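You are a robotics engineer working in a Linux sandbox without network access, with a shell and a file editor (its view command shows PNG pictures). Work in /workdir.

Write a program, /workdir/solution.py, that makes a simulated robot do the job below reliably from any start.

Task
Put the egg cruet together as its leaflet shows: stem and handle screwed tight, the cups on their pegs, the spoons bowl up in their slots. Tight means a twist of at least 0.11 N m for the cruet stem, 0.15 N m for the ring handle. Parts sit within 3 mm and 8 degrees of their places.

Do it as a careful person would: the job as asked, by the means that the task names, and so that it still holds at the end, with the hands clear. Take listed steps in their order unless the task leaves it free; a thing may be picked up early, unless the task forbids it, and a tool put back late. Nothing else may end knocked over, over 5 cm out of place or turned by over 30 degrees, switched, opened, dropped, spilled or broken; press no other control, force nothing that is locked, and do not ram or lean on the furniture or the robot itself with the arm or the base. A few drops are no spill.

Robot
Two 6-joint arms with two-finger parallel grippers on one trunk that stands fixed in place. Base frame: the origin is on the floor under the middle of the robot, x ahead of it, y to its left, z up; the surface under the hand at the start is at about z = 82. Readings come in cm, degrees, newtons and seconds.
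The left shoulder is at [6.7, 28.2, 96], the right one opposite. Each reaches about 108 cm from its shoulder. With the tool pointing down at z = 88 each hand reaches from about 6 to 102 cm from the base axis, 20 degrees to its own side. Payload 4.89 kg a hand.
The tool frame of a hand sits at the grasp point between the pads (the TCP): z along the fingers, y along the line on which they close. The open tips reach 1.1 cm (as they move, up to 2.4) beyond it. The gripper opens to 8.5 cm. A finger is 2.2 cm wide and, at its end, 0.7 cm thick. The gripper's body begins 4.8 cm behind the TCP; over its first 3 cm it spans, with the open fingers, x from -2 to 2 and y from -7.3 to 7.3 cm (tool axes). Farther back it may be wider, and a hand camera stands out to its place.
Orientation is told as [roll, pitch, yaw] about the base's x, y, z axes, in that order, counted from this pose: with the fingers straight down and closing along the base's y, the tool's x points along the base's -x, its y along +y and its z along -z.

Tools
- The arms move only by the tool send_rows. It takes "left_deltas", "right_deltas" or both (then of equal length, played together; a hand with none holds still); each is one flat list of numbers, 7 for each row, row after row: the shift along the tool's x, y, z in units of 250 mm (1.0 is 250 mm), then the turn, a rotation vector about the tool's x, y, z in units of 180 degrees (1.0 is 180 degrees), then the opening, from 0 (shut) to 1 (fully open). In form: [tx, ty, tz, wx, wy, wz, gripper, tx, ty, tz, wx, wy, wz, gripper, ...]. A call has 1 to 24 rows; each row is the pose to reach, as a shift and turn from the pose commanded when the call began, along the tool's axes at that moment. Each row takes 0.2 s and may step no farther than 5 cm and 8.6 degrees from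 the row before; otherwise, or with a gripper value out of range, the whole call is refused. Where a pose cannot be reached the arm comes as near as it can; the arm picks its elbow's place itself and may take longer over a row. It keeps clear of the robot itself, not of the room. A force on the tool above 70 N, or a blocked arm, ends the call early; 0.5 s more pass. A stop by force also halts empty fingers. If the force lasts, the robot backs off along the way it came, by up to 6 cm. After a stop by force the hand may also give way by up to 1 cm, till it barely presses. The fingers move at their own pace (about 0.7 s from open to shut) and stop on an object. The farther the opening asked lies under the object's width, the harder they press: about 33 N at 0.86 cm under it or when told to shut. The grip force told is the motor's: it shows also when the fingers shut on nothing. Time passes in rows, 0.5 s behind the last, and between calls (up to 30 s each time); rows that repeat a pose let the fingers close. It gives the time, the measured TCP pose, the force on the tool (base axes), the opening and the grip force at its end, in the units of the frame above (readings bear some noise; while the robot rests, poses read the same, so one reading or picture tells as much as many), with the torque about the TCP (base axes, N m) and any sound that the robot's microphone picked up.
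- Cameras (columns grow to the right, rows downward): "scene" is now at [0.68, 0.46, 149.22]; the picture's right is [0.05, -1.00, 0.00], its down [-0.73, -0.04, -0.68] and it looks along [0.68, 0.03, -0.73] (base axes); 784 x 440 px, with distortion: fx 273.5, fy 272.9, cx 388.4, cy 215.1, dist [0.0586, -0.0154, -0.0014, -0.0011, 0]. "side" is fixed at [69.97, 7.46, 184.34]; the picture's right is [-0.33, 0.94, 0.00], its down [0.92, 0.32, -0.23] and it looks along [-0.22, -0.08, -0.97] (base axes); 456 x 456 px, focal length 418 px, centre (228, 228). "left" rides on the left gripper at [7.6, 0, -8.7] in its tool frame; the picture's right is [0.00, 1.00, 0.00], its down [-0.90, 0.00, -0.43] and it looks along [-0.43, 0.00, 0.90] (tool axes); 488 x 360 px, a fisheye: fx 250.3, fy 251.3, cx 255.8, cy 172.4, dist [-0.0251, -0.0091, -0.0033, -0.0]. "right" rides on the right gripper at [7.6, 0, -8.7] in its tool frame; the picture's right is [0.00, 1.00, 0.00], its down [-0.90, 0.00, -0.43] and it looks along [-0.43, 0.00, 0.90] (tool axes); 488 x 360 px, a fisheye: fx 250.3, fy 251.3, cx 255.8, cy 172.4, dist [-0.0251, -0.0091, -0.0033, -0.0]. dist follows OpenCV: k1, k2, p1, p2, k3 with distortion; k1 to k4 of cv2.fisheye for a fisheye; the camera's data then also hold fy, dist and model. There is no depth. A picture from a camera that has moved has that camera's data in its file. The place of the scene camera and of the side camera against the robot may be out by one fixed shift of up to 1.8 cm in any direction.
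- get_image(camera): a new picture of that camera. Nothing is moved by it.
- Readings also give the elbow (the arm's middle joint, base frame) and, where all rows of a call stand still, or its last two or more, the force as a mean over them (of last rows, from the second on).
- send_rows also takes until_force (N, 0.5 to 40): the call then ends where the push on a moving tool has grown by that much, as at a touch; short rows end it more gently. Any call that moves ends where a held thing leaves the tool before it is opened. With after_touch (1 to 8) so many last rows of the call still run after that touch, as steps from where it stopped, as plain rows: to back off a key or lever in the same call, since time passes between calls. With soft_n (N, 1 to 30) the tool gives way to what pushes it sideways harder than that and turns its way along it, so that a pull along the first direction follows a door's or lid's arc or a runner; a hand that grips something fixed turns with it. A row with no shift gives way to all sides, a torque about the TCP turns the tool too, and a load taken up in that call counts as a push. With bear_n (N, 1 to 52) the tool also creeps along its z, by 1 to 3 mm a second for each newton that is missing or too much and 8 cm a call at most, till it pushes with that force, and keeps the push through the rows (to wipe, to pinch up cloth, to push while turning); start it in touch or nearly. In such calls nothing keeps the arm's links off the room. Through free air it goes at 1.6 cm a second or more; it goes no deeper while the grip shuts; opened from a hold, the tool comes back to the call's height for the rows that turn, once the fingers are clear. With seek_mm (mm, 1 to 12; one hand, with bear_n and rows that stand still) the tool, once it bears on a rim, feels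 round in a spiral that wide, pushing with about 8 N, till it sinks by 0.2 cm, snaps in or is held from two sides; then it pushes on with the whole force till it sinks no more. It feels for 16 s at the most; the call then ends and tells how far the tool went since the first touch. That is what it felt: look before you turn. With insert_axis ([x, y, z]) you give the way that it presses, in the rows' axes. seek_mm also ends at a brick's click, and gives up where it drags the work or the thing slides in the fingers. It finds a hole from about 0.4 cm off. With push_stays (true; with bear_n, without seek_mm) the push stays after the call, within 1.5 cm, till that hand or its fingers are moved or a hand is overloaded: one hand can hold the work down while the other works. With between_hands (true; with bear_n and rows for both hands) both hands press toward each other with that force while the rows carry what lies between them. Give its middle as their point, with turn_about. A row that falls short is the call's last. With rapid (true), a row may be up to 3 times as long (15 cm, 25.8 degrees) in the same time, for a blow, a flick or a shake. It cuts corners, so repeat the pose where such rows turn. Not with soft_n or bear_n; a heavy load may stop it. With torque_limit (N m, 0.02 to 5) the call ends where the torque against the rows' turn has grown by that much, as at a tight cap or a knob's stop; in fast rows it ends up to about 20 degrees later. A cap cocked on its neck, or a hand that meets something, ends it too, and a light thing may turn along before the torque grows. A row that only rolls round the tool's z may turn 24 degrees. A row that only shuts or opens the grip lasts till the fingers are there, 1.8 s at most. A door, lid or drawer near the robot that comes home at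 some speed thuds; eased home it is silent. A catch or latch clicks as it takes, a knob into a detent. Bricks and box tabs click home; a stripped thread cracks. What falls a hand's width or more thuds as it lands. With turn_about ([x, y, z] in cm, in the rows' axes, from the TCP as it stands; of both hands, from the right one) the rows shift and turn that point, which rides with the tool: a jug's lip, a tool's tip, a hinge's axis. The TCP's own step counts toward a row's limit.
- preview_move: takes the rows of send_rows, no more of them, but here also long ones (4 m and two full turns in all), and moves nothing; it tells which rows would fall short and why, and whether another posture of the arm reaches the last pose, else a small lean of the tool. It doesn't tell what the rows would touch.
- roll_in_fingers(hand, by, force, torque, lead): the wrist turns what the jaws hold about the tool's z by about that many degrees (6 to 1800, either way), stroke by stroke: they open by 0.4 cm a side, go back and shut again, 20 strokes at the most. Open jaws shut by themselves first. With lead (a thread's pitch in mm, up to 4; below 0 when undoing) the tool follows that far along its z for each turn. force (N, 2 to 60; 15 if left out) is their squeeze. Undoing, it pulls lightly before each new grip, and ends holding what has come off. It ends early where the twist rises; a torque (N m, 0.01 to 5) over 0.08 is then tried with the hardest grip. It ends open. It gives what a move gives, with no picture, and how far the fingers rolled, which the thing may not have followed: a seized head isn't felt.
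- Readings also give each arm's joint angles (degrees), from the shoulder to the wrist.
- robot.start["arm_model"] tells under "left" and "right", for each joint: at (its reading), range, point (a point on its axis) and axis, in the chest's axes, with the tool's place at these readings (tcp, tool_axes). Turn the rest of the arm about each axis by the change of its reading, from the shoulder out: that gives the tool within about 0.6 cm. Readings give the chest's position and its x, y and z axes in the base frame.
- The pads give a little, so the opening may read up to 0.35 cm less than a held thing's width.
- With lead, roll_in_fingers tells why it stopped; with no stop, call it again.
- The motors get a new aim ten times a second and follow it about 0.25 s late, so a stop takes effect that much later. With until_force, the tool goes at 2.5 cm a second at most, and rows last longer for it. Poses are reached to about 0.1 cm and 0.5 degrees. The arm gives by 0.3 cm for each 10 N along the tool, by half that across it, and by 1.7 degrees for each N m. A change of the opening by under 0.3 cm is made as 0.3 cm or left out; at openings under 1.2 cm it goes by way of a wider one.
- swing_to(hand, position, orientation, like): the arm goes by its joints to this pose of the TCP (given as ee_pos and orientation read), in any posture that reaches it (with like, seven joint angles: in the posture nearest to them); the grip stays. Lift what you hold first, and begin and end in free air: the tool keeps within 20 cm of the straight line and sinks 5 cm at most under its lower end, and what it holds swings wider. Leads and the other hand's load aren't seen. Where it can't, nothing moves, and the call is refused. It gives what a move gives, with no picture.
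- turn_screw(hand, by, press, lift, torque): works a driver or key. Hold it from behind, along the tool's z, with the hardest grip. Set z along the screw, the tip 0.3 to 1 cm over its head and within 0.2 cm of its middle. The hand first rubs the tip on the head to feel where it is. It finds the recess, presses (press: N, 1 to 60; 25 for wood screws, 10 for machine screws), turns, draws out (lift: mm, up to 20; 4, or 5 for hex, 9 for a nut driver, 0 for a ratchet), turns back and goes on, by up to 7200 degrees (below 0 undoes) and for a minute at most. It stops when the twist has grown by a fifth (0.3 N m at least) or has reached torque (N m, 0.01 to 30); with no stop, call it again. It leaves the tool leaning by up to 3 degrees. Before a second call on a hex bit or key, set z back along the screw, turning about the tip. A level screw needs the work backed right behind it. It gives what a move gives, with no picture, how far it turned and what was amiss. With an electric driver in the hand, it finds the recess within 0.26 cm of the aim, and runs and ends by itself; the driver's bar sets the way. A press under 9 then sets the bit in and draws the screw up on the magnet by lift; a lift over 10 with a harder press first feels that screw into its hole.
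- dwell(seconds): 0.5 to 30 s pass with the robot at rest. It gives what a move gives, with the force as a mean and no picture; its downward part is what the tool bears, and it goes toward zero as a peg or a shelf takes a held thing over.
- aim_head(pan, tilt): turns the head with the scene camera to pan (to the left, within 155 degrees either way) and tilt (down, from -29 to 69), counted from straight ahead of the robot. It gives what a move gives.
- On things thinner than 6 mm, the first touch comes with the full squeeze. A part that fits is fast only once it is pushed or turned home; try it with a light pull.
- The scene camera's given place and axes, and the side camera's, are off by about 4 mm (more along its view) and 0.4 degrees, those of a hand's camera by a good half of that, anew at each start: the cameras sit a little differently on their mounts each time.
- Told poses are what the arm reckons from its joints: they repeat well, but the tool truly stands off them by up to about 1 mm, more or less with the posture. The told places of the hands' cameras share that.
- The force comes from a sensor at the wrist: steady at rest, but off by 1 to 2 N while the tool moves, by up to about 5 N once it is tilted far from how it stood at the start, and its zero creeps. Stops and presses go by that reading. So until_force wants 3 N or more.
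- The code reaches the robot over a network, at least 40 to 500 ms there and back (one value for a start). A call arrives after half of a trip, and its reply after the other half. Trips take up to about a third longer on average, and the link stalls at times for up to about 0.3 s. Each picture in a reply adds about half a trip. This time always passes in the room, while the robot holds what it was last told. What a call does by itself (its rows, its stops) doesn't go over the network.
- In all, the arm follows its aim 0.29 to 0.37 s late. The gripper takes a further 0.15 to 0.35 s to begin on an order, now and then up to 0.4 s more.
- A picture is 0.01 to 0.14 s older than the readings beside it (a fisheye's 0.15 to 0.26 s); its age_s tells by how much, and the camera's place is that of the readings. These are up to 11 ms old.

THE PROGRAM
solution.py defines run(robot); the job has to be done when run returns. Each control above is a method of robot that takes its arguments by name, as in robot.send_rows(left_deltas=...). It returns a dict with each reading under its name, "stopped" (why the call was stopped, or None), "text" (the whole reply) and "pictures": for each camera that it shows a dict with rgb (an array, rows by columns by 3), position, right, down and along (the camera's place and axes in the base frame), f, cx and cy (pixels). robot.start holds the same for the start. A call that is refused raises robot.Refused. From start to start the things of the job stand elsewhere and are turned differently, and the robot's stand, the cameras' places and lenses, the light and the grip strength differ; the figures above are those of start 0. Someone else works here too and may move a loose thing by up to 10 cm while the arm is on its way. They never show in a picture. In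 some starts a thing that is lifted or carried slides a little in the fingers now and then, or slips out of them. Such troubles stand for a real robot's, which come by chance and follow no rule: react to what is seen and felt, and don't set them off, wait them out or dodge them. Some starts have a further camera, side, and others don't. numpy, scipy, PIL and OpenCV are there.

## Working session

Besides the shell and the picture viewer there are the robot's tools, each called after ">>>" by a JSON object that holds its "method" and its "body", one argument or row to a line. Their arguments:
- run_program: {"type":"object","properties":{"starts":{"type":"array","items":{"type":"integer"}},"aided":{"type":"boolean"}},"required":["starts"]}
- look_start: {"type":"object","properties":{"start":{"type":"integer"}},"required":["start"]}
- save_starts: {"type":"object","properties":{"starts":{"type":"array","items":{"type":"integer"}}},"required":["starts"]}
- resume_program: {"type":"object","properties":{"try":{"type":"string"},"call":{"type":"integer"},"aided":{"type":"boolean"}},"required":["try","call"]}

Start 0 reads:
t: 0.0
left_ee_pos: [61.15, 31.53, 115.83]
left_orientation: [0.0, 0.0, 0.0]
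left_wrist_force: [0.0, 0.0, 0.0]
left_ft_torque: [0.0, 0.0, 0.0]
left_gripper_width: 8.51
left_grasp_force: 0.0
left_joint angles: [-3.1, 7.2, 0.0, 80.0, 87.3, 90.0, -3.1]
left_elbow: [11.4, 41.61, 138.2]
right_ee_pos: [54.46, -13.24, 106.83]
right_orientation: [0.0, 0.0, 0.0]
right_wrist_force: [0.0, 0.0, 0.0]
right_ft_torque: [0.0, 0.0, 0.0]
right_gripper_width: 8.51
right_grasp_force: 0.0
right_joint angles: [16.9, 8.4, 0.0, 91.9, 100.2, 90.0, 16.9]
right_elbow: [11.7, -39.49, 138.0]
chest position: [-0.0, 0.0, 95.98]
chest axes: [[1.0, 0.0, 0.0], [0.0, 1.0, 0.0], [0.0, 0.0, 1.0]]
head pan, tilt: [2.8, 46.9]
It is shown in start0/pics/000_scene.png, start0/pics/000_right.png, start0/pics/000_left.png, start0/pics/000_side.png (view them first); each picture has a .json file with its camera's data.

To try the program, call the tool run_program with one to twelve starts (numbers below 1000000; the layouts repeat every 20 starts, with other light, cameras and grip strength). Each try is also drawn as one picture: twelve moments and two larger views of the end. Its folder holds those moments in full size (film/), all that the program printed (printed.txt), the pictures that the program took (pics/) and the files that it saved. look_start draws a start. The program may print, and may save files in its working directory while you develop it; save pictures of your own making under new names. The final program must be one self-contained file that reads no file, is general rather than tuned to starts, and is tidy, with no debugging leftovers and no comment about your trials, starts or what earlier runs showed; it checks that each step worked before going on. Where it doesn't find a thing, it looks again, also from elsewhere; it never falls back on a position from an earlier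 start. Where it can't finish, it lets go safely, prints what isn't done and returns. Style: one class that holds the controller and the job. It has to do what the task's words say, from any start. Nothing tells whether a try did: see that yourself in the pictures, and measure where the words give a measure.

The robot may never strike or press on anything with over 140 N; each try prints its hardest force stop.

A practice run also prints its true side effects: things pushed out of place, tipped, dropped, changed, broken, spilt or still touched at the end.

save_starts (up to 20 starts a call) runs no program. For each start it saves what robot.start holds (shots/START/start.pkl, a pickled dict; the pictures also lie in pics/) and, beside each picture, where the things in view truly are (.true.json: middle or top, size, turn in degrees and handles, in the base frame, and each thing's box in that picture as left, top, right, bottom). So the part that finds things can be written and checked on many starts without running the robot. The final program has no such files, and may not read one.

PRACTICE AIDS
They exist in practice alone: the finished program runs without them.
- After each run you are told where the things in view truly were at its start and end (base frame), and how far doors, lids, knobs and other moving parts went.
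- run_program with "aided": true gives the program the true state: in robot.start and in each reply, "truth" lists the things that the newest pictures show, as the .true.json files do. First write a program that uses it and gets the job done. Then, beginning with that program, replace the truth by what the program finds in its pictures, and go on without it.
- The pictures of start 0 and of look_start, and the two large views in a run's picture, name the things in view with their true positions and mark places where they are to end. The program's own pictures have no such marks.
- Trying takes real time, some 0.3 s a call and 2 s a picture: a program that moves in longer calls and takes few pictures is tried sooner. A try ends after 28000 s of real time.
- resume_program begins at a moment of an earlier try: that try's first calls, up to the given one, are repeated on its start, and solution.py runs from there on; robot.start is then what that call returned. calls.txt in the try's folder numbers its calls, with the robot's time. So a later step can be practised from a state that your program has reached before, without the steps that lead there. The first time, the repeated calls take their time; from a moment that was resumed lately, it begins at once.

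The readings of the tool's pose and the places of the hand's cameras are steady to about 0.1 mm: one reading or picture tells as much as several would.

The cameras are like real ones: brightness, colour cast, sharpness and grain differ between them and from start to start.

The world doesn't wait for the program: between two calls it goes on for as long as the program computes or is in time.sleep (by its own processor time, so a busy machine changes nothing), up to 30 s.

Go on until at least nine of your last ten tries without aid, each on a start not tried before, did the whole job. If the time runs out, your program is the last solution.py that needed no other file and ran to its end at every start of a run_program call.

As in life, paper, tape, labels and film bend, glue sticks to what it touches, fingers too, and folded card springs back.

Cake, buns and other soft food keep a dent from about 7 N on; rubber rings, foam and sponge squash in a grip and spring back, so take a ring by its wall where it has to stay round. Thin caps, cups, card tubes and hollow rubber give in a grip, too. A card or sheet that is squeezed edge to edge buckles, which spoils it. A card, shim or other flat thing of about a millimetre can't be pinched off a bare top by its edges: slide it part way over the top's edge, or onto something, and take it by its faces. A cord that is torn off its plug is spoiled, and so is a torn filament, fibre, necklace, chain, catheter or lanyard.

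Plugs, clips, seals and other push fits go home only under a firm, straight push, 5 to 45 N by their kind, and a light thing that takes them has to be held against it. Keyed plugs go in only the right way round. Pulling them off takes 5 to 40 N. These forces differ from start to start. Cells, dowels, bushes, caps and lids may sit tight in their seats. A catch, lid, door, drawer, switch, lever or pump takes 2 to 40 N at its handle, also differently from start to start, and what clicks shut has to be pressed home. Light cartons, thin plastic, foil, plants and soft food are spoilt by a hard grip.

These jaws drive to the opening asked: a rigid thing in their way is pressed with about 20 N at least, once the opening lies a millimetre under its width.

```bash
cd /workdir; ls -laR . | head -50; for f in start0/pics/*.json; do echo $f; cat $f; echo; done; nproc; free -g; python3 -c "import cv2, numpy, scipy; print(cv2.__version__, numpy.__version__, scipy.__version__)"; pip list 2>/dev/null
```

```text
.:
total 16
drwxr-xr-x  4 agent agent 4096 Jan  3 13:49 .
drwxr-xr-x 22 root  root  4096 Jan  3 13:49 ..
drwxr-xr-x  2 agent agent 4096 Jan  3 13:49 pics
drwxr-xr-x  3 agent agent 4096 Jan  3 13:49 start0

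./pics:
total 8
drwxr-xr-x 2 agent agent 4096 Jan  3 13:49 .
drwxr-xr-x 4 agent agent 4096 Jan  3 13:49 ..

./start0:
total 12
drwxr-xr-x 3 agent agent 4096 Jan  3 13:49 .
drwxr-xr-x 4 agent agent 4096 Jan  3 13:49 ..
drwxr-xr-x 2 agent agent 4096 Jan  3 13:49 pics

./start0/pics:
total 1476
drwxr-xr-x 2 agent agent   4096 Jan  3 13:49 .
drwxr-xr-x 3 agent agent   4096 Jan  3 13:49 ..
-rw-r--r-- 1 agent agent    271 Jan  1  1970 000_left.json
-rw-r--r-- 1 agent agent 275604 Jan  1  1970 000_left.png
-rw-r--r-- 1 agent agent    270 Jan  1  1970 000_right.json
-rw-r--r-- 1 agent agent 292373 Jan  1  1970 000_right.png
-rw-r--r-- 1 agent agent    273 Jan  1  1970 000_scene.json
-rw-r--r-- 1 agent agent 554169 Jan  1  1970 000_scene.png
-rw-r--r-- 1 agent agent    193 Jan  1  1970 000_side.json
-rw-r--r-- 1 agent agent 355118 Jan  1  1970 000_side.png
start0/pics/000_left.json
{"position": [53.61, 31.66, 124.36], "right": [0.0013, 1.0, -0.0001], "down": [0.9025, -0.0012, 0.4307], "along": [0.4307, -0.0006, -0.9025], "f": 250.3, "cx": 255.8, "cy": 172.4, "fy": 251.3, "dist": [-0.0251, -0.0091, -0.0033, -0.0], "model": "fisheye", "age_s": 0.165}
start0/pics/000_right.json
{"position": [46.89, -13.13, 115.62], "right": [0.0015, 1.0, 0.0001], "down": [0.9028, -0.0014, 0.4301], "along": [0.4301, -0.0006, -0.9028], "f": 250.3, "cx": 255.8, "cy": 172.4, "fy": 251.3, "dist": [-0.0251, -0.0091, -0.0033, -0.0], "model": "fisheye", "age_s": 0.17}
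start0/pics/000_scene.json
{"position": [0.68, 0.46, 149.22], "right": [0.0496, -0.9988, 0.0], "down": [-0.7297, -0.0363, -0.6828], "along": [0.682, 0.0339, -0.7306], "f": 273.5, "cx": 388.4, "cy": 215.1, "fy": 272.9, "dist": [0.0586, -0.0154, -0.0014, -0.0011, 0], "model": "radial", "age_s": 0.035}
start0/pics/000_side.json
{"position": [69.97, 7.46, 184.34], "right": [-0.3329, 0.943, 0.0], "down": [0.9172, 0.3238, -0.2323], "along": [-0.219, -0.0773, -0.9727], "f": 418.4, "cx": 228.0, "cy": 228.0, "age_s": 0.097}
2
               total        used        free      shared  buff/cache   available
Mem:               3           0           3           0           0           3
Swap:              0           0           0
4.12.0 2.3.5 1.16.1
```

View /workdir/start0/pics/000_scene.png

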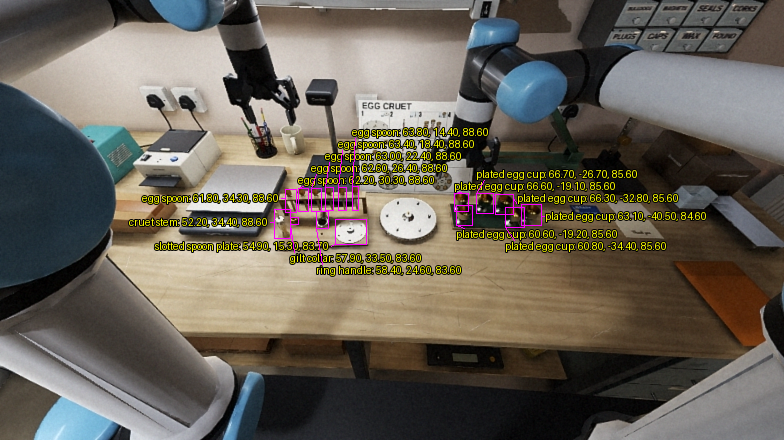

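View /workdir/start0/pics/000_right.png

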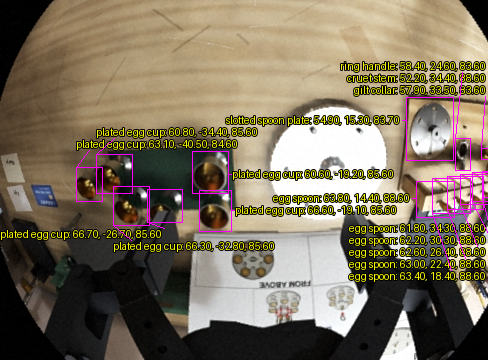

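View /workdir/start0/pics/000_left.png

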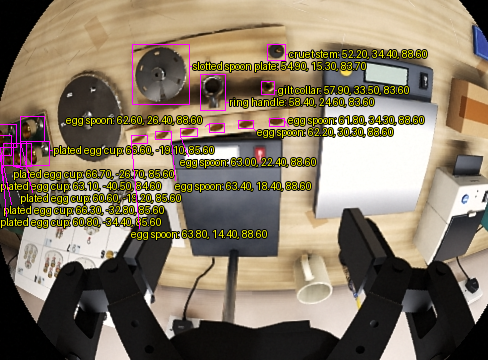

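View /workdir/start0/pics/000_side.png

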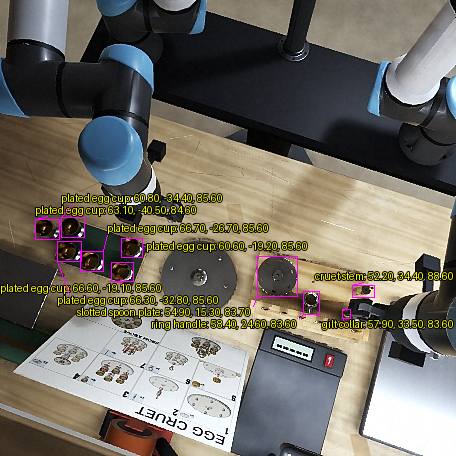

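>>> {"method": "save_starts", "body": {
  "starts": [0,1,2,3,4,5,6,7,8,9,10,11,12,13,14,15,16,17,18,19]
}}

```text
shots/0: start.pkl, pics/000_scene.true.json, pics/000_right.true.json, pics/000_left.true.json, pics/000_side.true.json
shots/1: start.pkl, pics/000_scene.true.json, pics/000_right.true.json, pics/000_left.true.json, pics/000_side.true.json
shots/2: start.pkl, pics/000_scene.true.json, pics/000_right.true.json, pics/000_left.true.json, pics/000_side.true.json
shots/3: start.pkl, pics/000_scene.true.json, pics/000_right.true.json, pics/000_left.true.json, pics/000_side.true.json
shots/4: start.pkl, pics/000_scene.true.json, pics/000_right.true.json, pics/000_left.true.json, pics/000_side.true.json
shots/5: start.pkl, pics/000_scene.true.json, pics/000_right.true.json, pics/000_left.true.json, pics/000_side.true.json
shots/6: start.pkl, pics/000_scene.true.json, pics/000_right.true.json, pics/000_left.true.json, pics/000_side.true.json
shots/7: start.pkl, pics/000_scene.true.json, pics/000_right.true.json, pics/000_left.true.json, pics/000_side.true.json
shots/8: start.pkl, pics/000_scene.true.json, pics/000_right.true.json, pics/000_left.true.json, pics/000_side.true.json
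shots/9: start.pkl, pics/000_scene.true.json, pics/000_right.true.json, pics/000_left.true.json, pics/000_side.true.json
shots/10: start.pkl, pics/000_scene.true.json, pics/000_right.true.json, pics/000_left.true.json, pics/000_side.true.json
shots/11: start.pkl, pics/000_scene.true.json, pics/000_right.true.json, pics/000_left.true.json, pics/000_side.true.json
shots/12: start.pkl, pics/000_scene.true.json, pics/000_right.true.json, pics/000_left.true.json, pics/000_side.true.json
shots/13: start.pkl, pics/000_scene.true.json, pics/000_right.true.json, pics/000_left.true.json, pics/000_side.true.json
shots/14: start.pkl, pics/000_scene.true.json, pics/000_right.true.json, pics/000_left.true.json, pics/000_side.true.json
shots/15: start.pkl, pics/000_scene.true.json, pics/000_right.true.json, pics/000_left.true.json, pics/000_side.true.json
shots/16: start.pkl, pics/000_scene.true.json, pics/000_right.true.json, pics/000_left.true.json, pics/000_side.true.json
shots/17: start.pkl, pics/000_scene.true.json, pics/000_right.true.json, pics/000_left.true.json, pics/000_side.true.json
shots/18: start.pkl, pics/000_scene.true.json, pics/000_right.true.json, pics/000_left.true.json, pics/000_side.true.json
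shots/19: start.pkl, pics/000_scene.true.json, pics/000_right.true.json, pics/000_left.true.json, pics/000_side.true.json
```

View /workdir/v/scenes0.png

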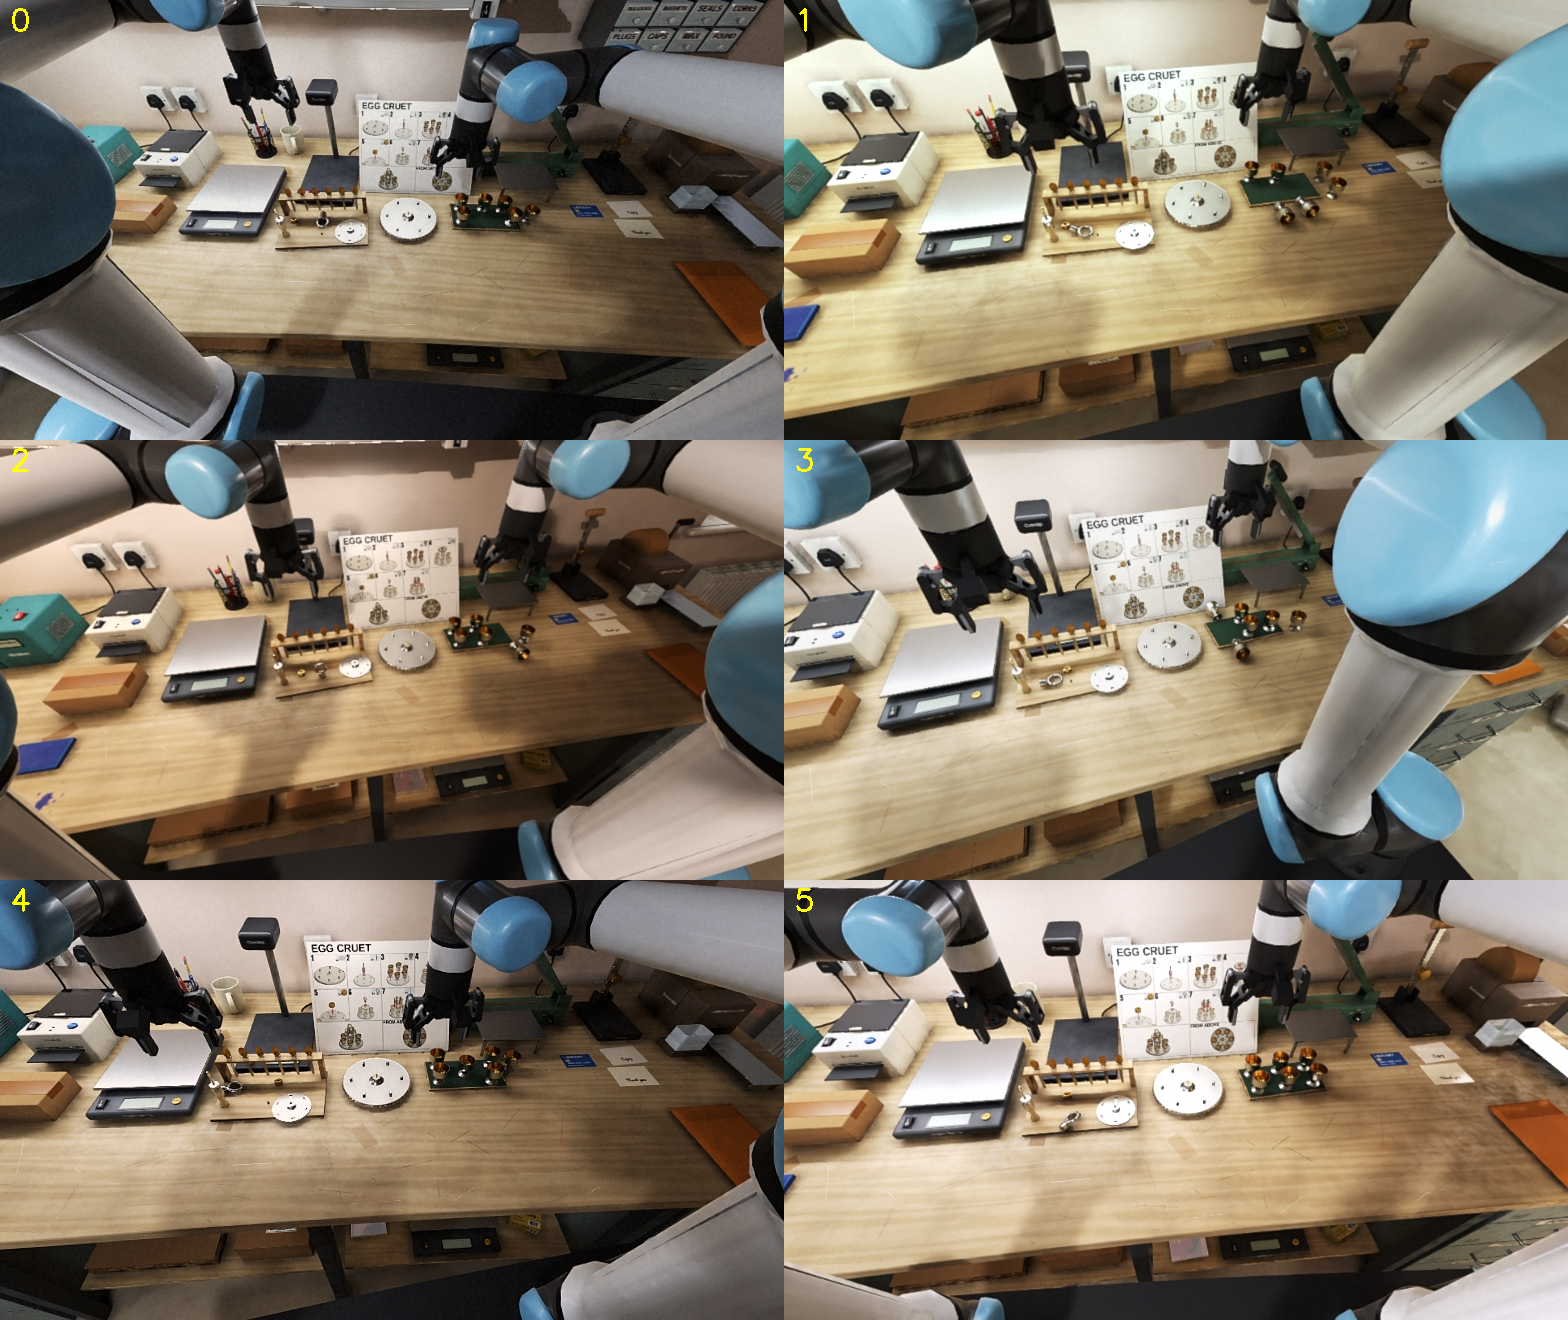

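```bash
cd /workdir; python3 -c "
import json,glob
for s in range(20):
    seen={}
    for f in sorted(glob.glob(f'shots/{s}/pics/*.true.json')):
        for t in json.load(open(f))['things']:
            seen[(t['name'],tuple(t['centre']))]=t
    print('==',s)
    sp=0
    for k,t in sorted(seen.items()):
        if t['name']=='egg spoon':
            sp+=1
            if sp>1: continue
        print('  ',t['name'][-12:],t['centre'],t['size'] if s<1 or t['name'] not in ('plated egg cup','egg spoon','cruet stem','gilt collar','slotted spoon plate','ring handle') else '',t['yaw'],t['tilt'],t['foot_top_z'], {a:b for a,b in t.items() if a not in ('name','centre','size','yaw','tilt','foot_top_z','box')} or '')
    if sp!=6: print('   spoons',sp)
"
```

```text
== 0
   cruet stem [52.2, 34.4, 88.6] [2.1, 2.1, 11.5] -84.0 0 [82.9, 94.4] 
   egg spoon [61.8, 34.3, 88.6] [2.0, 0.4, 10.1] -84.0 0 [83.6, 93.7] 
   gilt collar [57.9, 33.5, 83.6] [2.1, 2.0, 1.4] 67.0 0 [82.9, 84.3] 
   ated egg cup [60.6, -19.2, 85.6] [4.2, 4.0, 5.2] -89.0 0 [83.0, 88.2] 
   ated egg cup [60.8, -34.4, 85.6] [4.2, 4.0, 5.2] -89.0 0 [83.0, 88.2] 
   ated egg cup [63.1, -40.5, 84.6] [4.2, 4.0, 5.2] -68.0 0 [82.0, 87.2] 
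   ated egg cup [66.3, -32.8, 85.6] [4.2, 4.0, 5.2] 174.0 0 [83.0, 88.2] 
   ated egg cup [66.6, -19.1, 85.6] [4.2, 4.0, 5.2] -89.0 0 [83.0, 88.2] 
   ated egg cup [66.7, -26.7, 85.6] [4.2, 4.0, 5.2] -89.0 0 [83.0, 88.2] 
   ring handle [58.4, 24.6, 83.6] [4.2, 1.9, 5.8] -85.0 98 [82.3, 85.0] 
    spoon plate [54.9, 15.3, 83.7] [9.6, 9.5, 1.6] -84.0 0 [82.9, 84.5] 
== 1
   cruet stem [59.3, 17.1, 88.6]  -94.0 0 [82.9, 94.4] 
   egg spoon [67.4, -4.5, 88.6]  -94.0 0 [83.6, 93.7] 
   gilt collar [63.0, 14.3, 83.6]  90.0 0 [82.9, 84.3] 
   ated egg cup [56.3, -42.3, 83.9]  -96.0 83 [80.7, 87.0] 
   ated egg cup [57.2, -49.3, 83.9]  93.0 83 [80.7, 87.0] 
   ated egg cup [61.4, -59.7, 84.6]  118.0 0 [82.0, 87.2] 
   ated egg cup [68.6, -59.6, 84.6]  158.0 0 [82.0, 87.2] 
   ated egg cup [69.5, -45.7, 85.6]  -91.0 0 [83.0, 88.2] 
   ated egg cup [71.9, -38.7, 85.6]  90.0 0 [83.0, 88.2] 
   ring handle [60.3, 10.2, 83.6]  -17.0 98 [82.3, 85.0] 
    spoon plate [57.1, -2.6, 83.7]  -81.0 0 [82.9, 84.5] 
== 2
   cruet stem [57.0, 23.4, 88.6]  -82.0 0 [82.9, 94.4] 
   egg spoon [66.5, 23.7, 88.6]  -82.0 0 [83.6, 93.7] 
   gilt collar [59.8, 18.9, 83.6]  143.0 0 [82.9, 84.3] 
   ated egg cup [62.5, -47.6, 83.9]  -56.0 82 [80.9, 86.8] 
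   ated egg cup [67.5, -38.1, 85.6]  87.0 0 [83.0, 88.2] 
   ated egg cup [67.8, -30.2, 85.6]  -86.0 0 [83.0, 88.2] 
   ated egg cup [68.4, -52.2, 84.6]  -164.0 0 [82.0, 87.2] 
   ated egg cup [73.7, -29.7, 85.6]  -86.0 0 [83.0, 88.2] 
   ated egg cup [74.3, -37.3, 85.6]  -86.0 0 [83.0, 88.2] 
   ring handle [58.4, 13.0, 85.8]  -82.0 0 [82.9, 88.7] 
    spoon plate [61.7, 3.5, 83.7]  177.0 0 [82.9, 84.5] 
== 3
   cruet stem [60.5, 11.3, 88.6]  -96.0 0 [82.9, 94.4] 
   egg spoon [67.7, -10.6, 88.6]  -96.0 0 [83.6, 93.7] 
   gilt collar [63.1, 1.1, 83.6]  -121.0 0 [82.9, 84.3] 
   ated egg cup [53.2, -44.2, 83.9]  -76.0 82 [80.9, 86.8] 
   ated egg cup [56.0, -64.7, 84.6]  158.0 0 [82.0, 87.2] 
   ated egg cup [58.0, -56.9, 85.6]  -60.0 0 [83.0, 88.2] 
   ated egg cup [58.3, -50.2, 85.6]  -94.0 0 [83.0, 88.2] 
   ated egg cup [64.2, -50.6, 85.6]  -94.0 0 [83.0, 88.2] 
   ated egg cup [70.0, -44.9, 83.9]  -71.0 82 [80.9, 86.8] 
   ring handle [61.0, 5.3, 83.6]  5.0 98 [82.3, 85.0] 
    spoon plate [57.0, -8.4, 83.7]  -153.0 0 [82.9, 84.5] 
== 4
   cruet stem [63.3, 27.5, 88.6]  -97.0 0 [82.9, 94.4] 
   egg spoon [70.2, 5.6, 88.6]  -97.0 0 [83.6, 93.7] 
   gilt collar [68.6, 14.7, 83.6]  -5.0 0 [82.9, 84.3] 
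   ated egg cup [59.6, -41.6, 85.6]  20.0 0 [83.0, 88.2] 
   ated egg cup [62.0, -27.6, 85.6]  -97.0 0 [83.0, 88.2] 
   ated egg cup [63.8, -35.3, 85.6]  -156.0 0 [83.0, 88.2] 
   ated egg cup [64.6, -48.9, 84.6]  85.0 0 [82.0, 87.2] 
   ated egg cup [66.1, -43.4, 85.6]  -97.0 0 [83.0, 88.2] 
   ated egg cup [67.9, -28.3, 85.6]  -97.0 0 [83.0, 88.2] 
   ring handle [68.7, 26.5, 83.6]  15.0 98 [82.3, 85.0] 
    spoon plate [59.7, 11.3, 83.7]  155.0 0 [82.9, 84.5] 
== 5
   cruet stem [52.3, 30.6, 88.6]  -87.0 0 [82.9, 94.4] 
   egg spoon [61.9, 30.0, 88.6]  -87.0 0 [83.6, 93.7] 
   gilt collar [58.8, 23.9, 83.6]  -113.0 0 [82.9, 84.3] 
   ated egg cup [59.0, -25.3, 85.6]  -83.0 0 [83.0, 88.2] 
   ated egg cup [60.0, -32.8, 85.6]  -83.0 0 [83.0, 88.2] 
   ated egg cup [60.9, -40.4, 85.6]  -83.0 0 [83.0, 88.2] 
   ated egg cup [65.0, -24.5, 85.6]  -83.0 0 [83.0, 88.2] 
   ated egg cup [65.9, -32.1, 85.6]  -83.0 0 [83.0, 88.2] 
   ated egg cup [66.9, -39.6, 85.6]  -83.0 0 [83.0, 88.2] 
   ring handle [50.9, 22.0, 83.8]  60.0 90 [82.2, 85.4] 
    spoon plate [54.0, 11.4, 83.7]  -87.0 0 [82.9, 84.5] 
== 6
   cruet stem [57.4, 30.8, 88.6]  -89.0 0 [82.9, 94.4] 
   egg spoon [67.0, 21.9, 88.6]  -89.0 0 [83.6, 93.7] 
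   gilt collar [56.5, 25.6, 83.6]  -89.0 0 [82.9, 84.3] 
   ated egg cup [57.0, -43.2, 83.9]  105.0 83 [81.6, 86.2] 
   ated egg cup [61.5, -29.9, 85.6]  -178.0 0 [83.0, 88.2] 
   ated egg cup [63.3, -24.1, 85.6]  -89.0 0 [83.0, 88.2] 
   ated egg cup [64.6, -46.0, 84.6]  -171.0 0 [82.0, 87.2] 
   ated egg cup [69.3, -24.0, 85.6]  -89.0 0 [83.0, 88.2] 
   ated egg cup [69.4, -39.2, 85.6]  -89.0 0 [83.0, 88.2] 
   ring handle [62.7, 24.3, 83.6]  -55.0 98 [82.3, 85.0] 
    spoon plate [55.3, 12.1, 83.7]  30.0 0 [82.9, 84.5] 
== 7
   cruet stem [68.2, 28.2, 88.6]  -85.0 0 [82.9, 94.4] 
   egg spoon [77.7, 28.0, 88.6]  -85.0 0 [83.6, 93.7] 
   gilt collar [72.7, 19.9, 83.6]  -60.0 0 [82.9, 84.3] 
   ated egg cup [69.3, -41.2, 83.9]  120.0 82 [80.9, 86.8] 
   ated egg cup [75.1, -26.9, 85.6]  175.0 0 [83.0, 88.2] 
   ated egg cup [80.6, -34.0, 85.6]  -3.0 0 [83.0, 88.2] 
   ated egg cup [81.8, -46.6, 84.6]  10.0 0 [82.0, 87.2] 
   ated egg cup [82.5, -25.0, 85.6]  -89.0 0 [83.0, 88.2] 
   ated egg cup [82.8, -40.2, 85.6]  -89.0 0 [83.0, 88.2] 
   ring handle [72.2, 23.9, 83.6]  -4.0 98 [82.3, 85.0] 
    spoon plate [70.4, 9.1, 83.7]  -85.0 0 [82.9, 84.5] 
== 8
   cruet stem [51.8, 28.5, 88.6]  -88.0 0 [82.9, 94.4] 
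   egg spoon [61.4, 27.9, 88.6]  -88.0 0 [83.6, 93.7] 
   gilt collar [53.3, 24.4, 83.6]  77.0 0 [82.9, 84.3] 
   ated egg cup [59.9, -26.4, 85.6]  -88.0 0 [83.0, 88.2] 
   ated egg cup [60.1, -47.4, 84.6]  -164.0 0 [82.0, 87.2] 
   ated egg cup [60.5, -41.6, 85.6]  -88.0 0 [83.0, 88.2] 
   ated egg cup [63.7, -47.6, 83.9]  -178.0 83 [81.6, 86.2] 
   ated egg cup [65.9, -26.2, 85.6]  -88.0 0 [83.0, 88.2] 
   ated egg cup [66.2, -33.8, 85.6]  -88.0 0 [83.0, 88.2] 
   ring handle [52.0, 19.8, 83.8]  -1.0 89 [82.2, 85.5] 
    spoon plate [53.3, 9.4, 83.7]  -88.0 0 [82.9, 84.5] 
== 9
   cruet stem [53.7, 31.5, 88.6]  -83.0 0 [82.9, 94.4] 
   egg spoon [63.3, 31.6, 88.6]  -83.0 0 [83.6, 93.7] 
   gilt collar [59.3, 24.5, 83.6]  -70.0 0 [82.9, 84.3] 
   ated egg cup [60.5, -31.2, 83.9]  96.0 83 [80.7, 87.0] 
   ated egg cup [65.4, -22.4, 85.6]  -83.0 0 [83.0, 88.2] 
   ated egg cup [70.0, -44.2, 84.6]  -45.0 0 [82.0, 87.2] 
   ated egg cup [71.3, -21.7, 85.6]  -83.0 0 [83.0, 88.2] 
   ated egg cup [71.4, -36.5, 85.6]  -10.0 0 [83.0, 88.2] 
   ated egg cup [72.2, -29.3, 85.6]  -83.0 0 [83.0, 88.2] 
   ring handle [54.9, 21.1, 85.8]  -83.0 0 [82.9, 88.7] 
    spoon plate [56.7, 12.5, 83.7]  -83.0 0 [82.9, 84.5] 
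== 10
   cruet stem [53.8, 18.6, 88.6]  -94.0 0 [82.9, 94.4] 
   egg spoon [61.8, -3.0, 88.6]  -94.0 0 [83.6, 93.7] 
   gilt collar [59.5, 10.2, 83.6]  -127.0 0 [82.9, 84.3] 
   ated egg cup [52.0, -44.3, 83.9]  81.0 83 [80.7, 87.0] 
   ated egg cup [55.8, -57.9, 84.6]  -106.0 0 [82.0, 87.2] 
   ated egg cup [59.6, -36.3, 85.6]  -91.0 0 [83.0, 88.2] 
   ated egg cup [65.3, -51.6, 85.6]  -91.0 0 [83.0, 88.2] 
   ated egg cup [65.5, -42.7, 85.6]  -6.0 0 [83.0, 88.2] 
   ated egg cup [65.6, -36.4, 85.6]  -91.0 0 [83.0, 88.2] 
   ring handle [53.1, 8.1, 85.8]  -94.0 0 [82.9, 88.7] 
    spoon plate [53.1, -0.6, 83.7]  -94.0 0 [82.9, 84.5] 
== 11
   cruet stem [50.6, 30.2, 88.6]  -87.0 0 [82.9, 94.4] 
   egg spoon [60.2, 29.6, 88.6]  -87.0 0 [83.6, 93.7] 
   gilt collar [57.3, 26.7, 83.6]  47.0 0 [82.9, 84.3] 
   ated egg cup [55.6, -24.6, 83.9]  -89.0 83 [80.7, 87.0] 
   ated egg cup [60.7, -45.8, 84.6]  -2.0 0 [82.0, 87.2] 
   ated egg cup [67.3, -31.5, 85.6]  -87.0 0 [83.0, 88.2] 
   ated egg cup [68.2, -37.5, 85.6]  -174.0 0 [83.0, 88.2] 
   ated egg cup [68.3, -45.4, 84.6]  -159.0 0 [82.0, 87.2] 
   ated egg cup [72.6, -24.3, 84.8]  -31.0 48 [81.1, 88.6] 
   ring handle [51.2, 19.7, 85.8]  -87.0 0 [82.9, 88.7] 
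    spoon plate [52.3, 11.0, 83.7]  -87.0 0 [82.9, 84.5] 
== 12
   cruet stem [58.0, 34.4, 88.6]  -85.0 0 [82.9, 94.4] 
   egg spoon [67.5, 34.3, 88.6]  -85.0 0 [83.6, 93.7] 
   gilt collar [62.9, 27.0, 83.6]  -134.0 0 [82.9, 84.3] 
   ated egg cup [66.9, -41.3, 84.6]  -92.0 0 [82.0, 87.2] 
   ated egg cup [67.3, -19.9, 85.6]  101.0 0 [83.0, 88.2] 
   ated egg cup [68.1, -27.1, 85.6]  -81.0 0 [83.0, 88.2] 
   ated egg cup [69.2, -34.6, 85.6]  -81.0 0 [83.0, 88.2] 
   ated egg cup [74.6, -24.9, 85.6]  -168.0 0 [83.0, 88.2] 
   ated egg cup [75.1, -33.7, 85.6]  -81.0 0 [83.0, 88.2] 
   ring handle [57.3, 25.4, 83.6]  -50.0 98 [82.3, 85.0] 
    spoon plate [60.5, 15.3, 83.7]  -85.0 0 [82.9, 84.5] 
== 13
   cruet stem [61.3, 28.8, 88.6]  -89.0 0 [82.9, 94.4] 
   egg spoon [70.8, 19.9, 88.6]  -89.0 0 [83.6, 93.7] 
   gilt collar [62.2, 20.2, 83.6]  -149.0 0 [82.9, 84.3] 
   ated egg cup [58.9, -26.9, 83.9]  57.0 82 [80.9, 86.8] 
   ated egg cup [65.6, -48.2, 84.6]  174.0 0 [82.0, 87.2] 
   ated egg cup [66.6, -33.7, 85.6]  -91.0 0 [83.0, 88.2] 
   ated egg cup [72.4, -41.5, 85.6]  -91.0 0 [83.0, 88.2] 
   ated egg cup [72.6, -33.9, 85.6]  -91.0 0 [83.0, 88.2] 
   ated egg cup [72.8, -26.3, 85.6]  -91.0 0 [83.0, 88.2] 
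   ring handle [66.2, 25.4, 83.6]  -17.0 98 [82.3, 85.0] 
    spoon plate [62.1, 9.6, 83.7]  -89.0 0 [82.9, 84.5] 
== 14
   cruet stem [75.2, 31.3, 88.6]  -95.0 0 [82.9, 94.4] 
   egg spoon [82.8, 9.5, 88.6]  -95.0 0 [83.6, 93.7] 
   gilt collar [81.5, 21.9, 83.6]  -97.0 0 [82.9, 84.3] 
   ated egg cup [74.8, -31.4, 85.6]  -95.0 0 [83.0, 88.2] 
   ated egg cup [75.2, -45.4, 84.6]  -71.0 0 [82.0, 87.2] 
   ated egg cup [75.5, -23.8, 85.6]  -95.0 0 [83.0, 88.2] 
   ated egg cup [80.1, -39.5, 85.6]  -95.0 0 [83.0, 88.2] 
   ated egg cup [80.4, -29.9, 85.6]  -99.0 0 [83.0, 88.2] 
   ated egg cup [81.5, -24.4, 85.6]  -95.0 0 [83.0, 88.2] 
   ring handle [76.0, 20.9, 83.6]  50.0 98 [82.2, 85.0] 
    spoon plate [74.2, 12.1, 83.7]  -95.0 0 [82.9, 84.5] 
== 15
   cruet stem [72.2, 30.6, 88.6]  -88.0 0 [82.9, 94.4] 
   egg spoon [81.8, 30.0, 88.6]  -88.0 0 [83.6, 93.7] 
   gilt collar [76.7, 25.8, 83.6]  -160.0 0 [82.9, 84.3] 
   ated egg cup [73.2, -25.5, 83.9]  75.0 82 [80.9, 86.8] 
   ated egg cup [79.4, -45.6, 84.6]  -1.0 0 [82.0, 87.2] 
   ated egg cup [80.6, -37.8, 85.6]  -82.0 0 [83.0, 88.2] 
   ated egg cup [85.8, -23.8, 85.6]  -88.0 0 [83.0, 88.2] 
   ated egg cup [86.1, -31.4, 85.6]  -88.0 0 [83.0, 88.2] 
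   ated egg cup [86.4, -39.0, 85.6]  -88.0 0 [83.0, 88.2] 
   ring handle [72.7, 20.1, 85.8]  -88.0 0 [82.9, 88.7] 
    spoon plate [73.7, 11.5, 83.7]  -88.0 0 [82.9, 84.5] 
== 16
   cruet stem [54.8, 14.9, 88.6]  -96.0 0 [82.9, 94.4] 
   egg spoon [62.2, -6.9, 88.6]  -96.0 0 [83.6, 93.7] 
   gilt collar [60.0, 12.2, 83.6]  -117.0 0 [82.9, 84.3] 
   ated egg cup [53.2, -61.5, 84.6]  113.0 0 [82.0, 87.2] 
   ated egg cup [56.1, -55.0, 85.6]  -93.0 0 [83.0, 88.2] 
   ated egg cup [56.5, -47.4, 85.6]  -93.0 0 [83.0, 88.2] 
   ated egg cup [62.1, -55.4, 85.6]  -93.0 0 [83.0, 88.2] 
   ated egg cup [62.5, -47.8, 85.6]  -93.0 0 [83.0, 88.2] 
   ated egg cup [64.2, -40.2, 85.6]  -147.0 0 [83.0, 88.2] 
   ring handle [55.7, 3.7, 83.6]  29.0 98 [82.3, 85.0] 
    spoon plate [53.6, -4.3, 83.7]  -96.0 0 [82.9, 84.5] 
== 17
   cruet stem [56.5, 30.6, 88.6]  -83.0 0 [82.9, 94.4] 
   egg spoon [66.0, 30.9, 88.6]  -83.0 0 [83.6, 93.7] 
   gilt collar [60.3, 26.8, 83.6]  -61.0 0 [82.9, 84.3] 
   ated egg cup [68.4, -30.6, 85.6]  -167.0 0 [83.0, 88.2] 
   ated egg cup [69.4, -22.7, 85.6]  -84.0 0 [83.0, 88.2] 
   ated egg cup [71.0, -37.8, 85.6]  -84.0 0 [83.0, 88.2] 
   ated egg cup [72.3, -44.4, 84.6]  -104.0 0 [82.0, 87.2] 
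   ated egg cup [75.4, -22.0, 85.6]  -84.0 0 [83.0, 88.2] 
   ated egg cup [76.2, -29.6, 85.6]  -84.0 0 [83.0, 88.2] 
   ring handle [57.8, 20.2, 85.8]  -83.0 0 [82.9, 88.7] 
    spoon plate [59.6, 11.7, 83.7]  -83.0 0 [82.9, 84.5] 
== 18
   cruet stem [53.1, 21.6, 88.6]  -92.0 0 [82.9, 94.4] 
   egg spoon [61.8, 0.2, 88.6]  -92.0 0 [83.6, 93.7] 
   gilt collar [58.2, 13.3, 83.6]  130.0 0 [82.9, 84.3] 
   ated egg cup [50.8, -55.1, 83.9]  -34.0 82 [80.9, 86.8] 
   ated egg cup [55.2, -41.4, 85.6]  -94.0 0 [83.0, 88.2] 
   ated egg cup [55.7, -33.8, 85.6]  -94.0 0 [83.0, 88.2] 
   ated egg cup [60.7, -49.3, 85.6]  -94.0 0 [83.0, 88.2] 
   ated egg cup [61.2, -41.7, 85.6]  -94.0 0 [83.0, 88.2] 
   ated egg cup [61.6, -34.2, 85.6]  -94.0 0 [83.0, 88.2] 
   ring handle [58.2, 21.1, 83.6]  -41.0 98 [82.3, 85.0] 
    spoon plate [54.5, 4.4, 83.7]  -175.0 0 [82.9, 84.5] 
== 19
   cruet stem [56.6, 36.1, 88.6]  -85.0 0 [82.9, 94.4] 
   egg spoon [66.2, 36.0, 88.6]  -85.0 0 [83.6, 93.7] 
   gilt collar [59.8, 25.7, 83.6]  -47.0 0 [82.9, 84.3] 
   ated egg cup [66.5, -22.9, 85.6]  58.0 0 [83.0, 88.2] 
   ated egg cup [69.0, -29.6, 85.6]  -108.0 0 [83.0, 88.2] 
   ated egg cup [72.7, -39.7, 84.6]  41.0 0 [82.0, 87.2] 
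   ated egg cup [73.9, -17.6, 85.6]  -84.0 0 [83.0, 88.2] 
   ated egg cup [74.7, -25.2, 85.6]  -84.0 0 [83.0, 88.2] 
   ated egg cup [75.5, -32.7, 85.6]  -84.0 0 [83.0, 88.2] 
   ring handle [61.9, 30.8, 83.6]  61.0 98 [82.3, 85.0] 
    spoon plate [59.1, 17.1, 83.7]  -85.0 0 [82.9, 84.5] 
```

```bash
cd /workdir; python3 -c "
import pickle, cv2, numpy as np
d=pickle.load(open('shots/1/start.pkl','rb'))
ims=[]
for c in ('left','right'):
    ims.append(cv2.resize(d['pictures'][c]['rgb'][:,:,::-1],None,fx=2,fy=2,interpolation=cv2.INTER_CUBIC))
s=cv2.resize(d['pictures']['scene']['rgb'][50:280,230:600,::-1],(1952,1213),interpolation=cv2.INTER_CUBIC)
cv2.imwrite('v/a.png',np.vstack([np.hstack(ims),s]))
"
```

```text
(no output)
```

View /workdir/v/a.png

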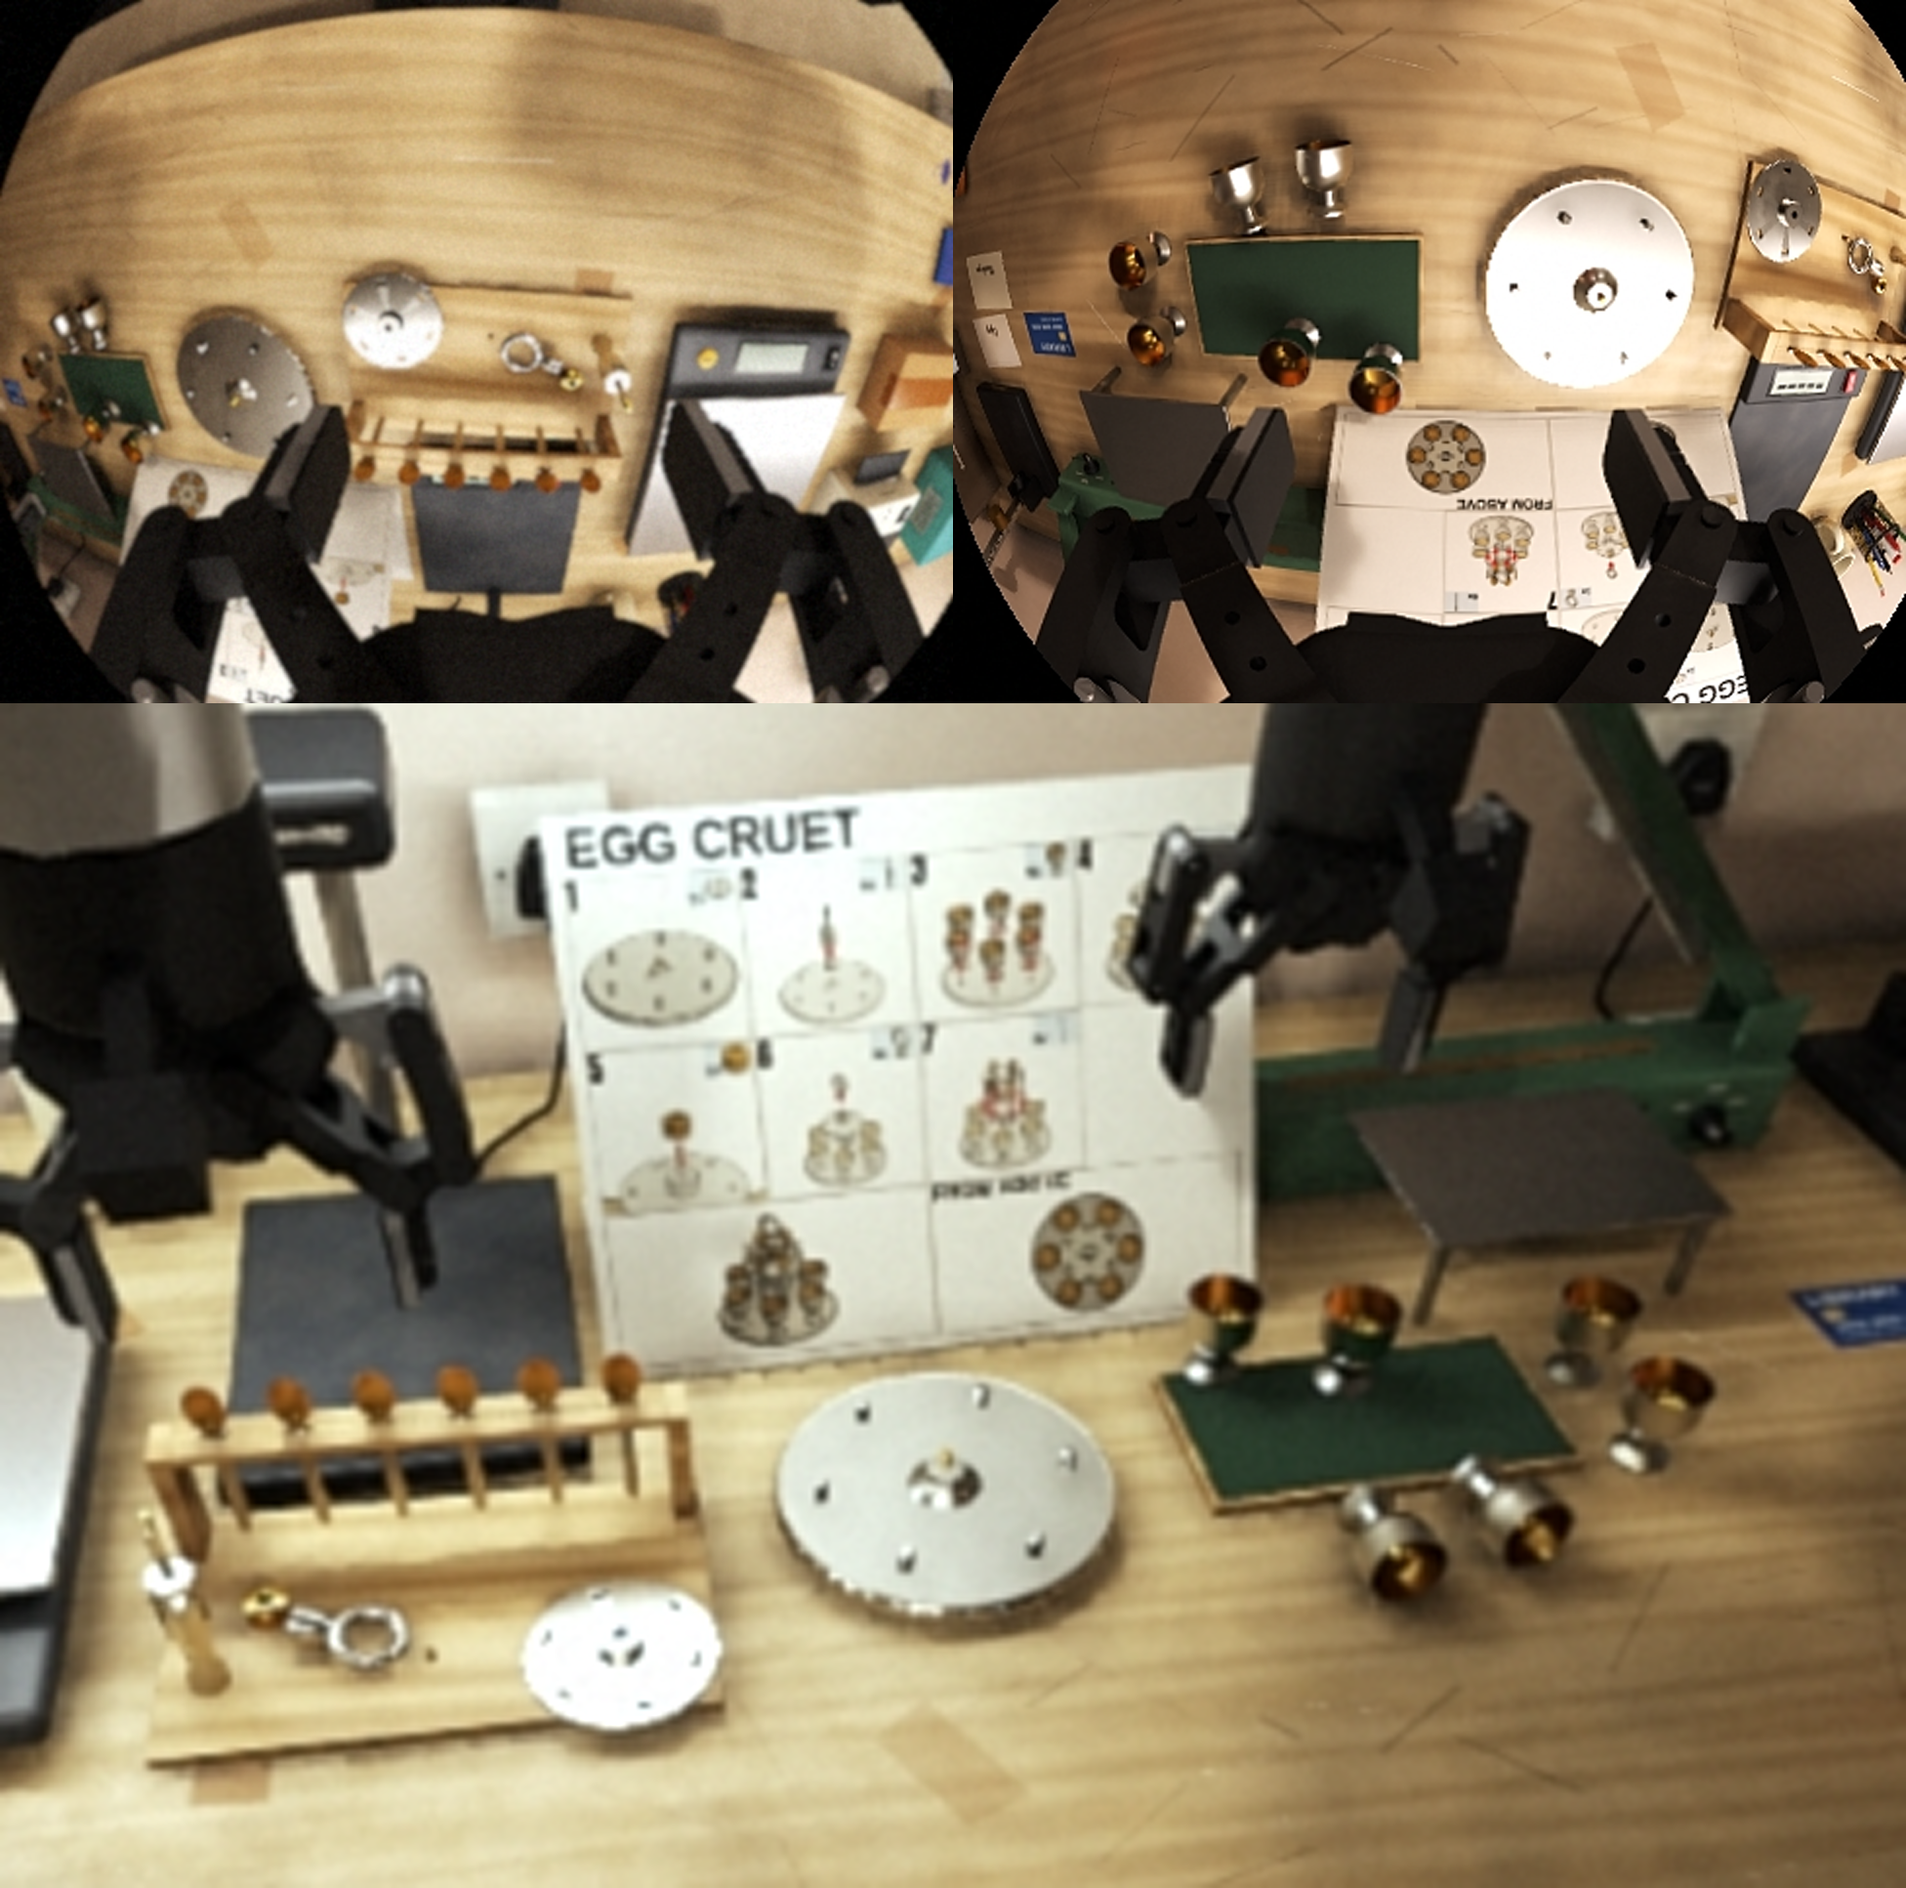

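>>> {"method": "look_start", "body": {
  "start": 11
}}

```text
t: 0.0
left_ee_pos: [68.32, 28.45, 106.34]
left_orientation: [0.0, 0.0, 0.0]
left_wrist_force: [0.0, 0.0, 0.0]
left_ft_torque: [0.0, 0.0, 0.0]
left_gripper_width: 8.53
left_grasp_force: 0.1
left_joint angles: [0.1, 18.6, 0.0, 79.8, 98.4, 90.0, 0.1]
left_elbow: [19.62, 41.29, 136.31]
right_ee_pos: [53.35, -17.22, 115.13]
right_orientation: [0.0, 0.0, 0.0]
right_wrist_force: [0.0, 0.0, 0.0]
right_ft_torque: [0.0, 0.0, 0.0]
right_gripper_width: 8.53
right_grasp_force: 0.1
right_joint angles: [13.1, 3.4, 0.0, 85.3, 88.7, 90.0, 13.1]
right_elbow: [8.3, -40.71, 138.4]
chest position: [-0.02, 0.0, 96.01]
chest axes: [[1.0, 0.0001, 0.0], [-0.0001, 1.0, 0.0], [0.0, 0.0, 1.0]]
head pan, tilt: [-4.0, 47.4]
pictures: runs/002_start11/pics/000_scene.png, runs/002_start11/pics/000_right.png, runs/002_start11/pics/000_left.png, runs/002_start11/pics/000_side.png
```

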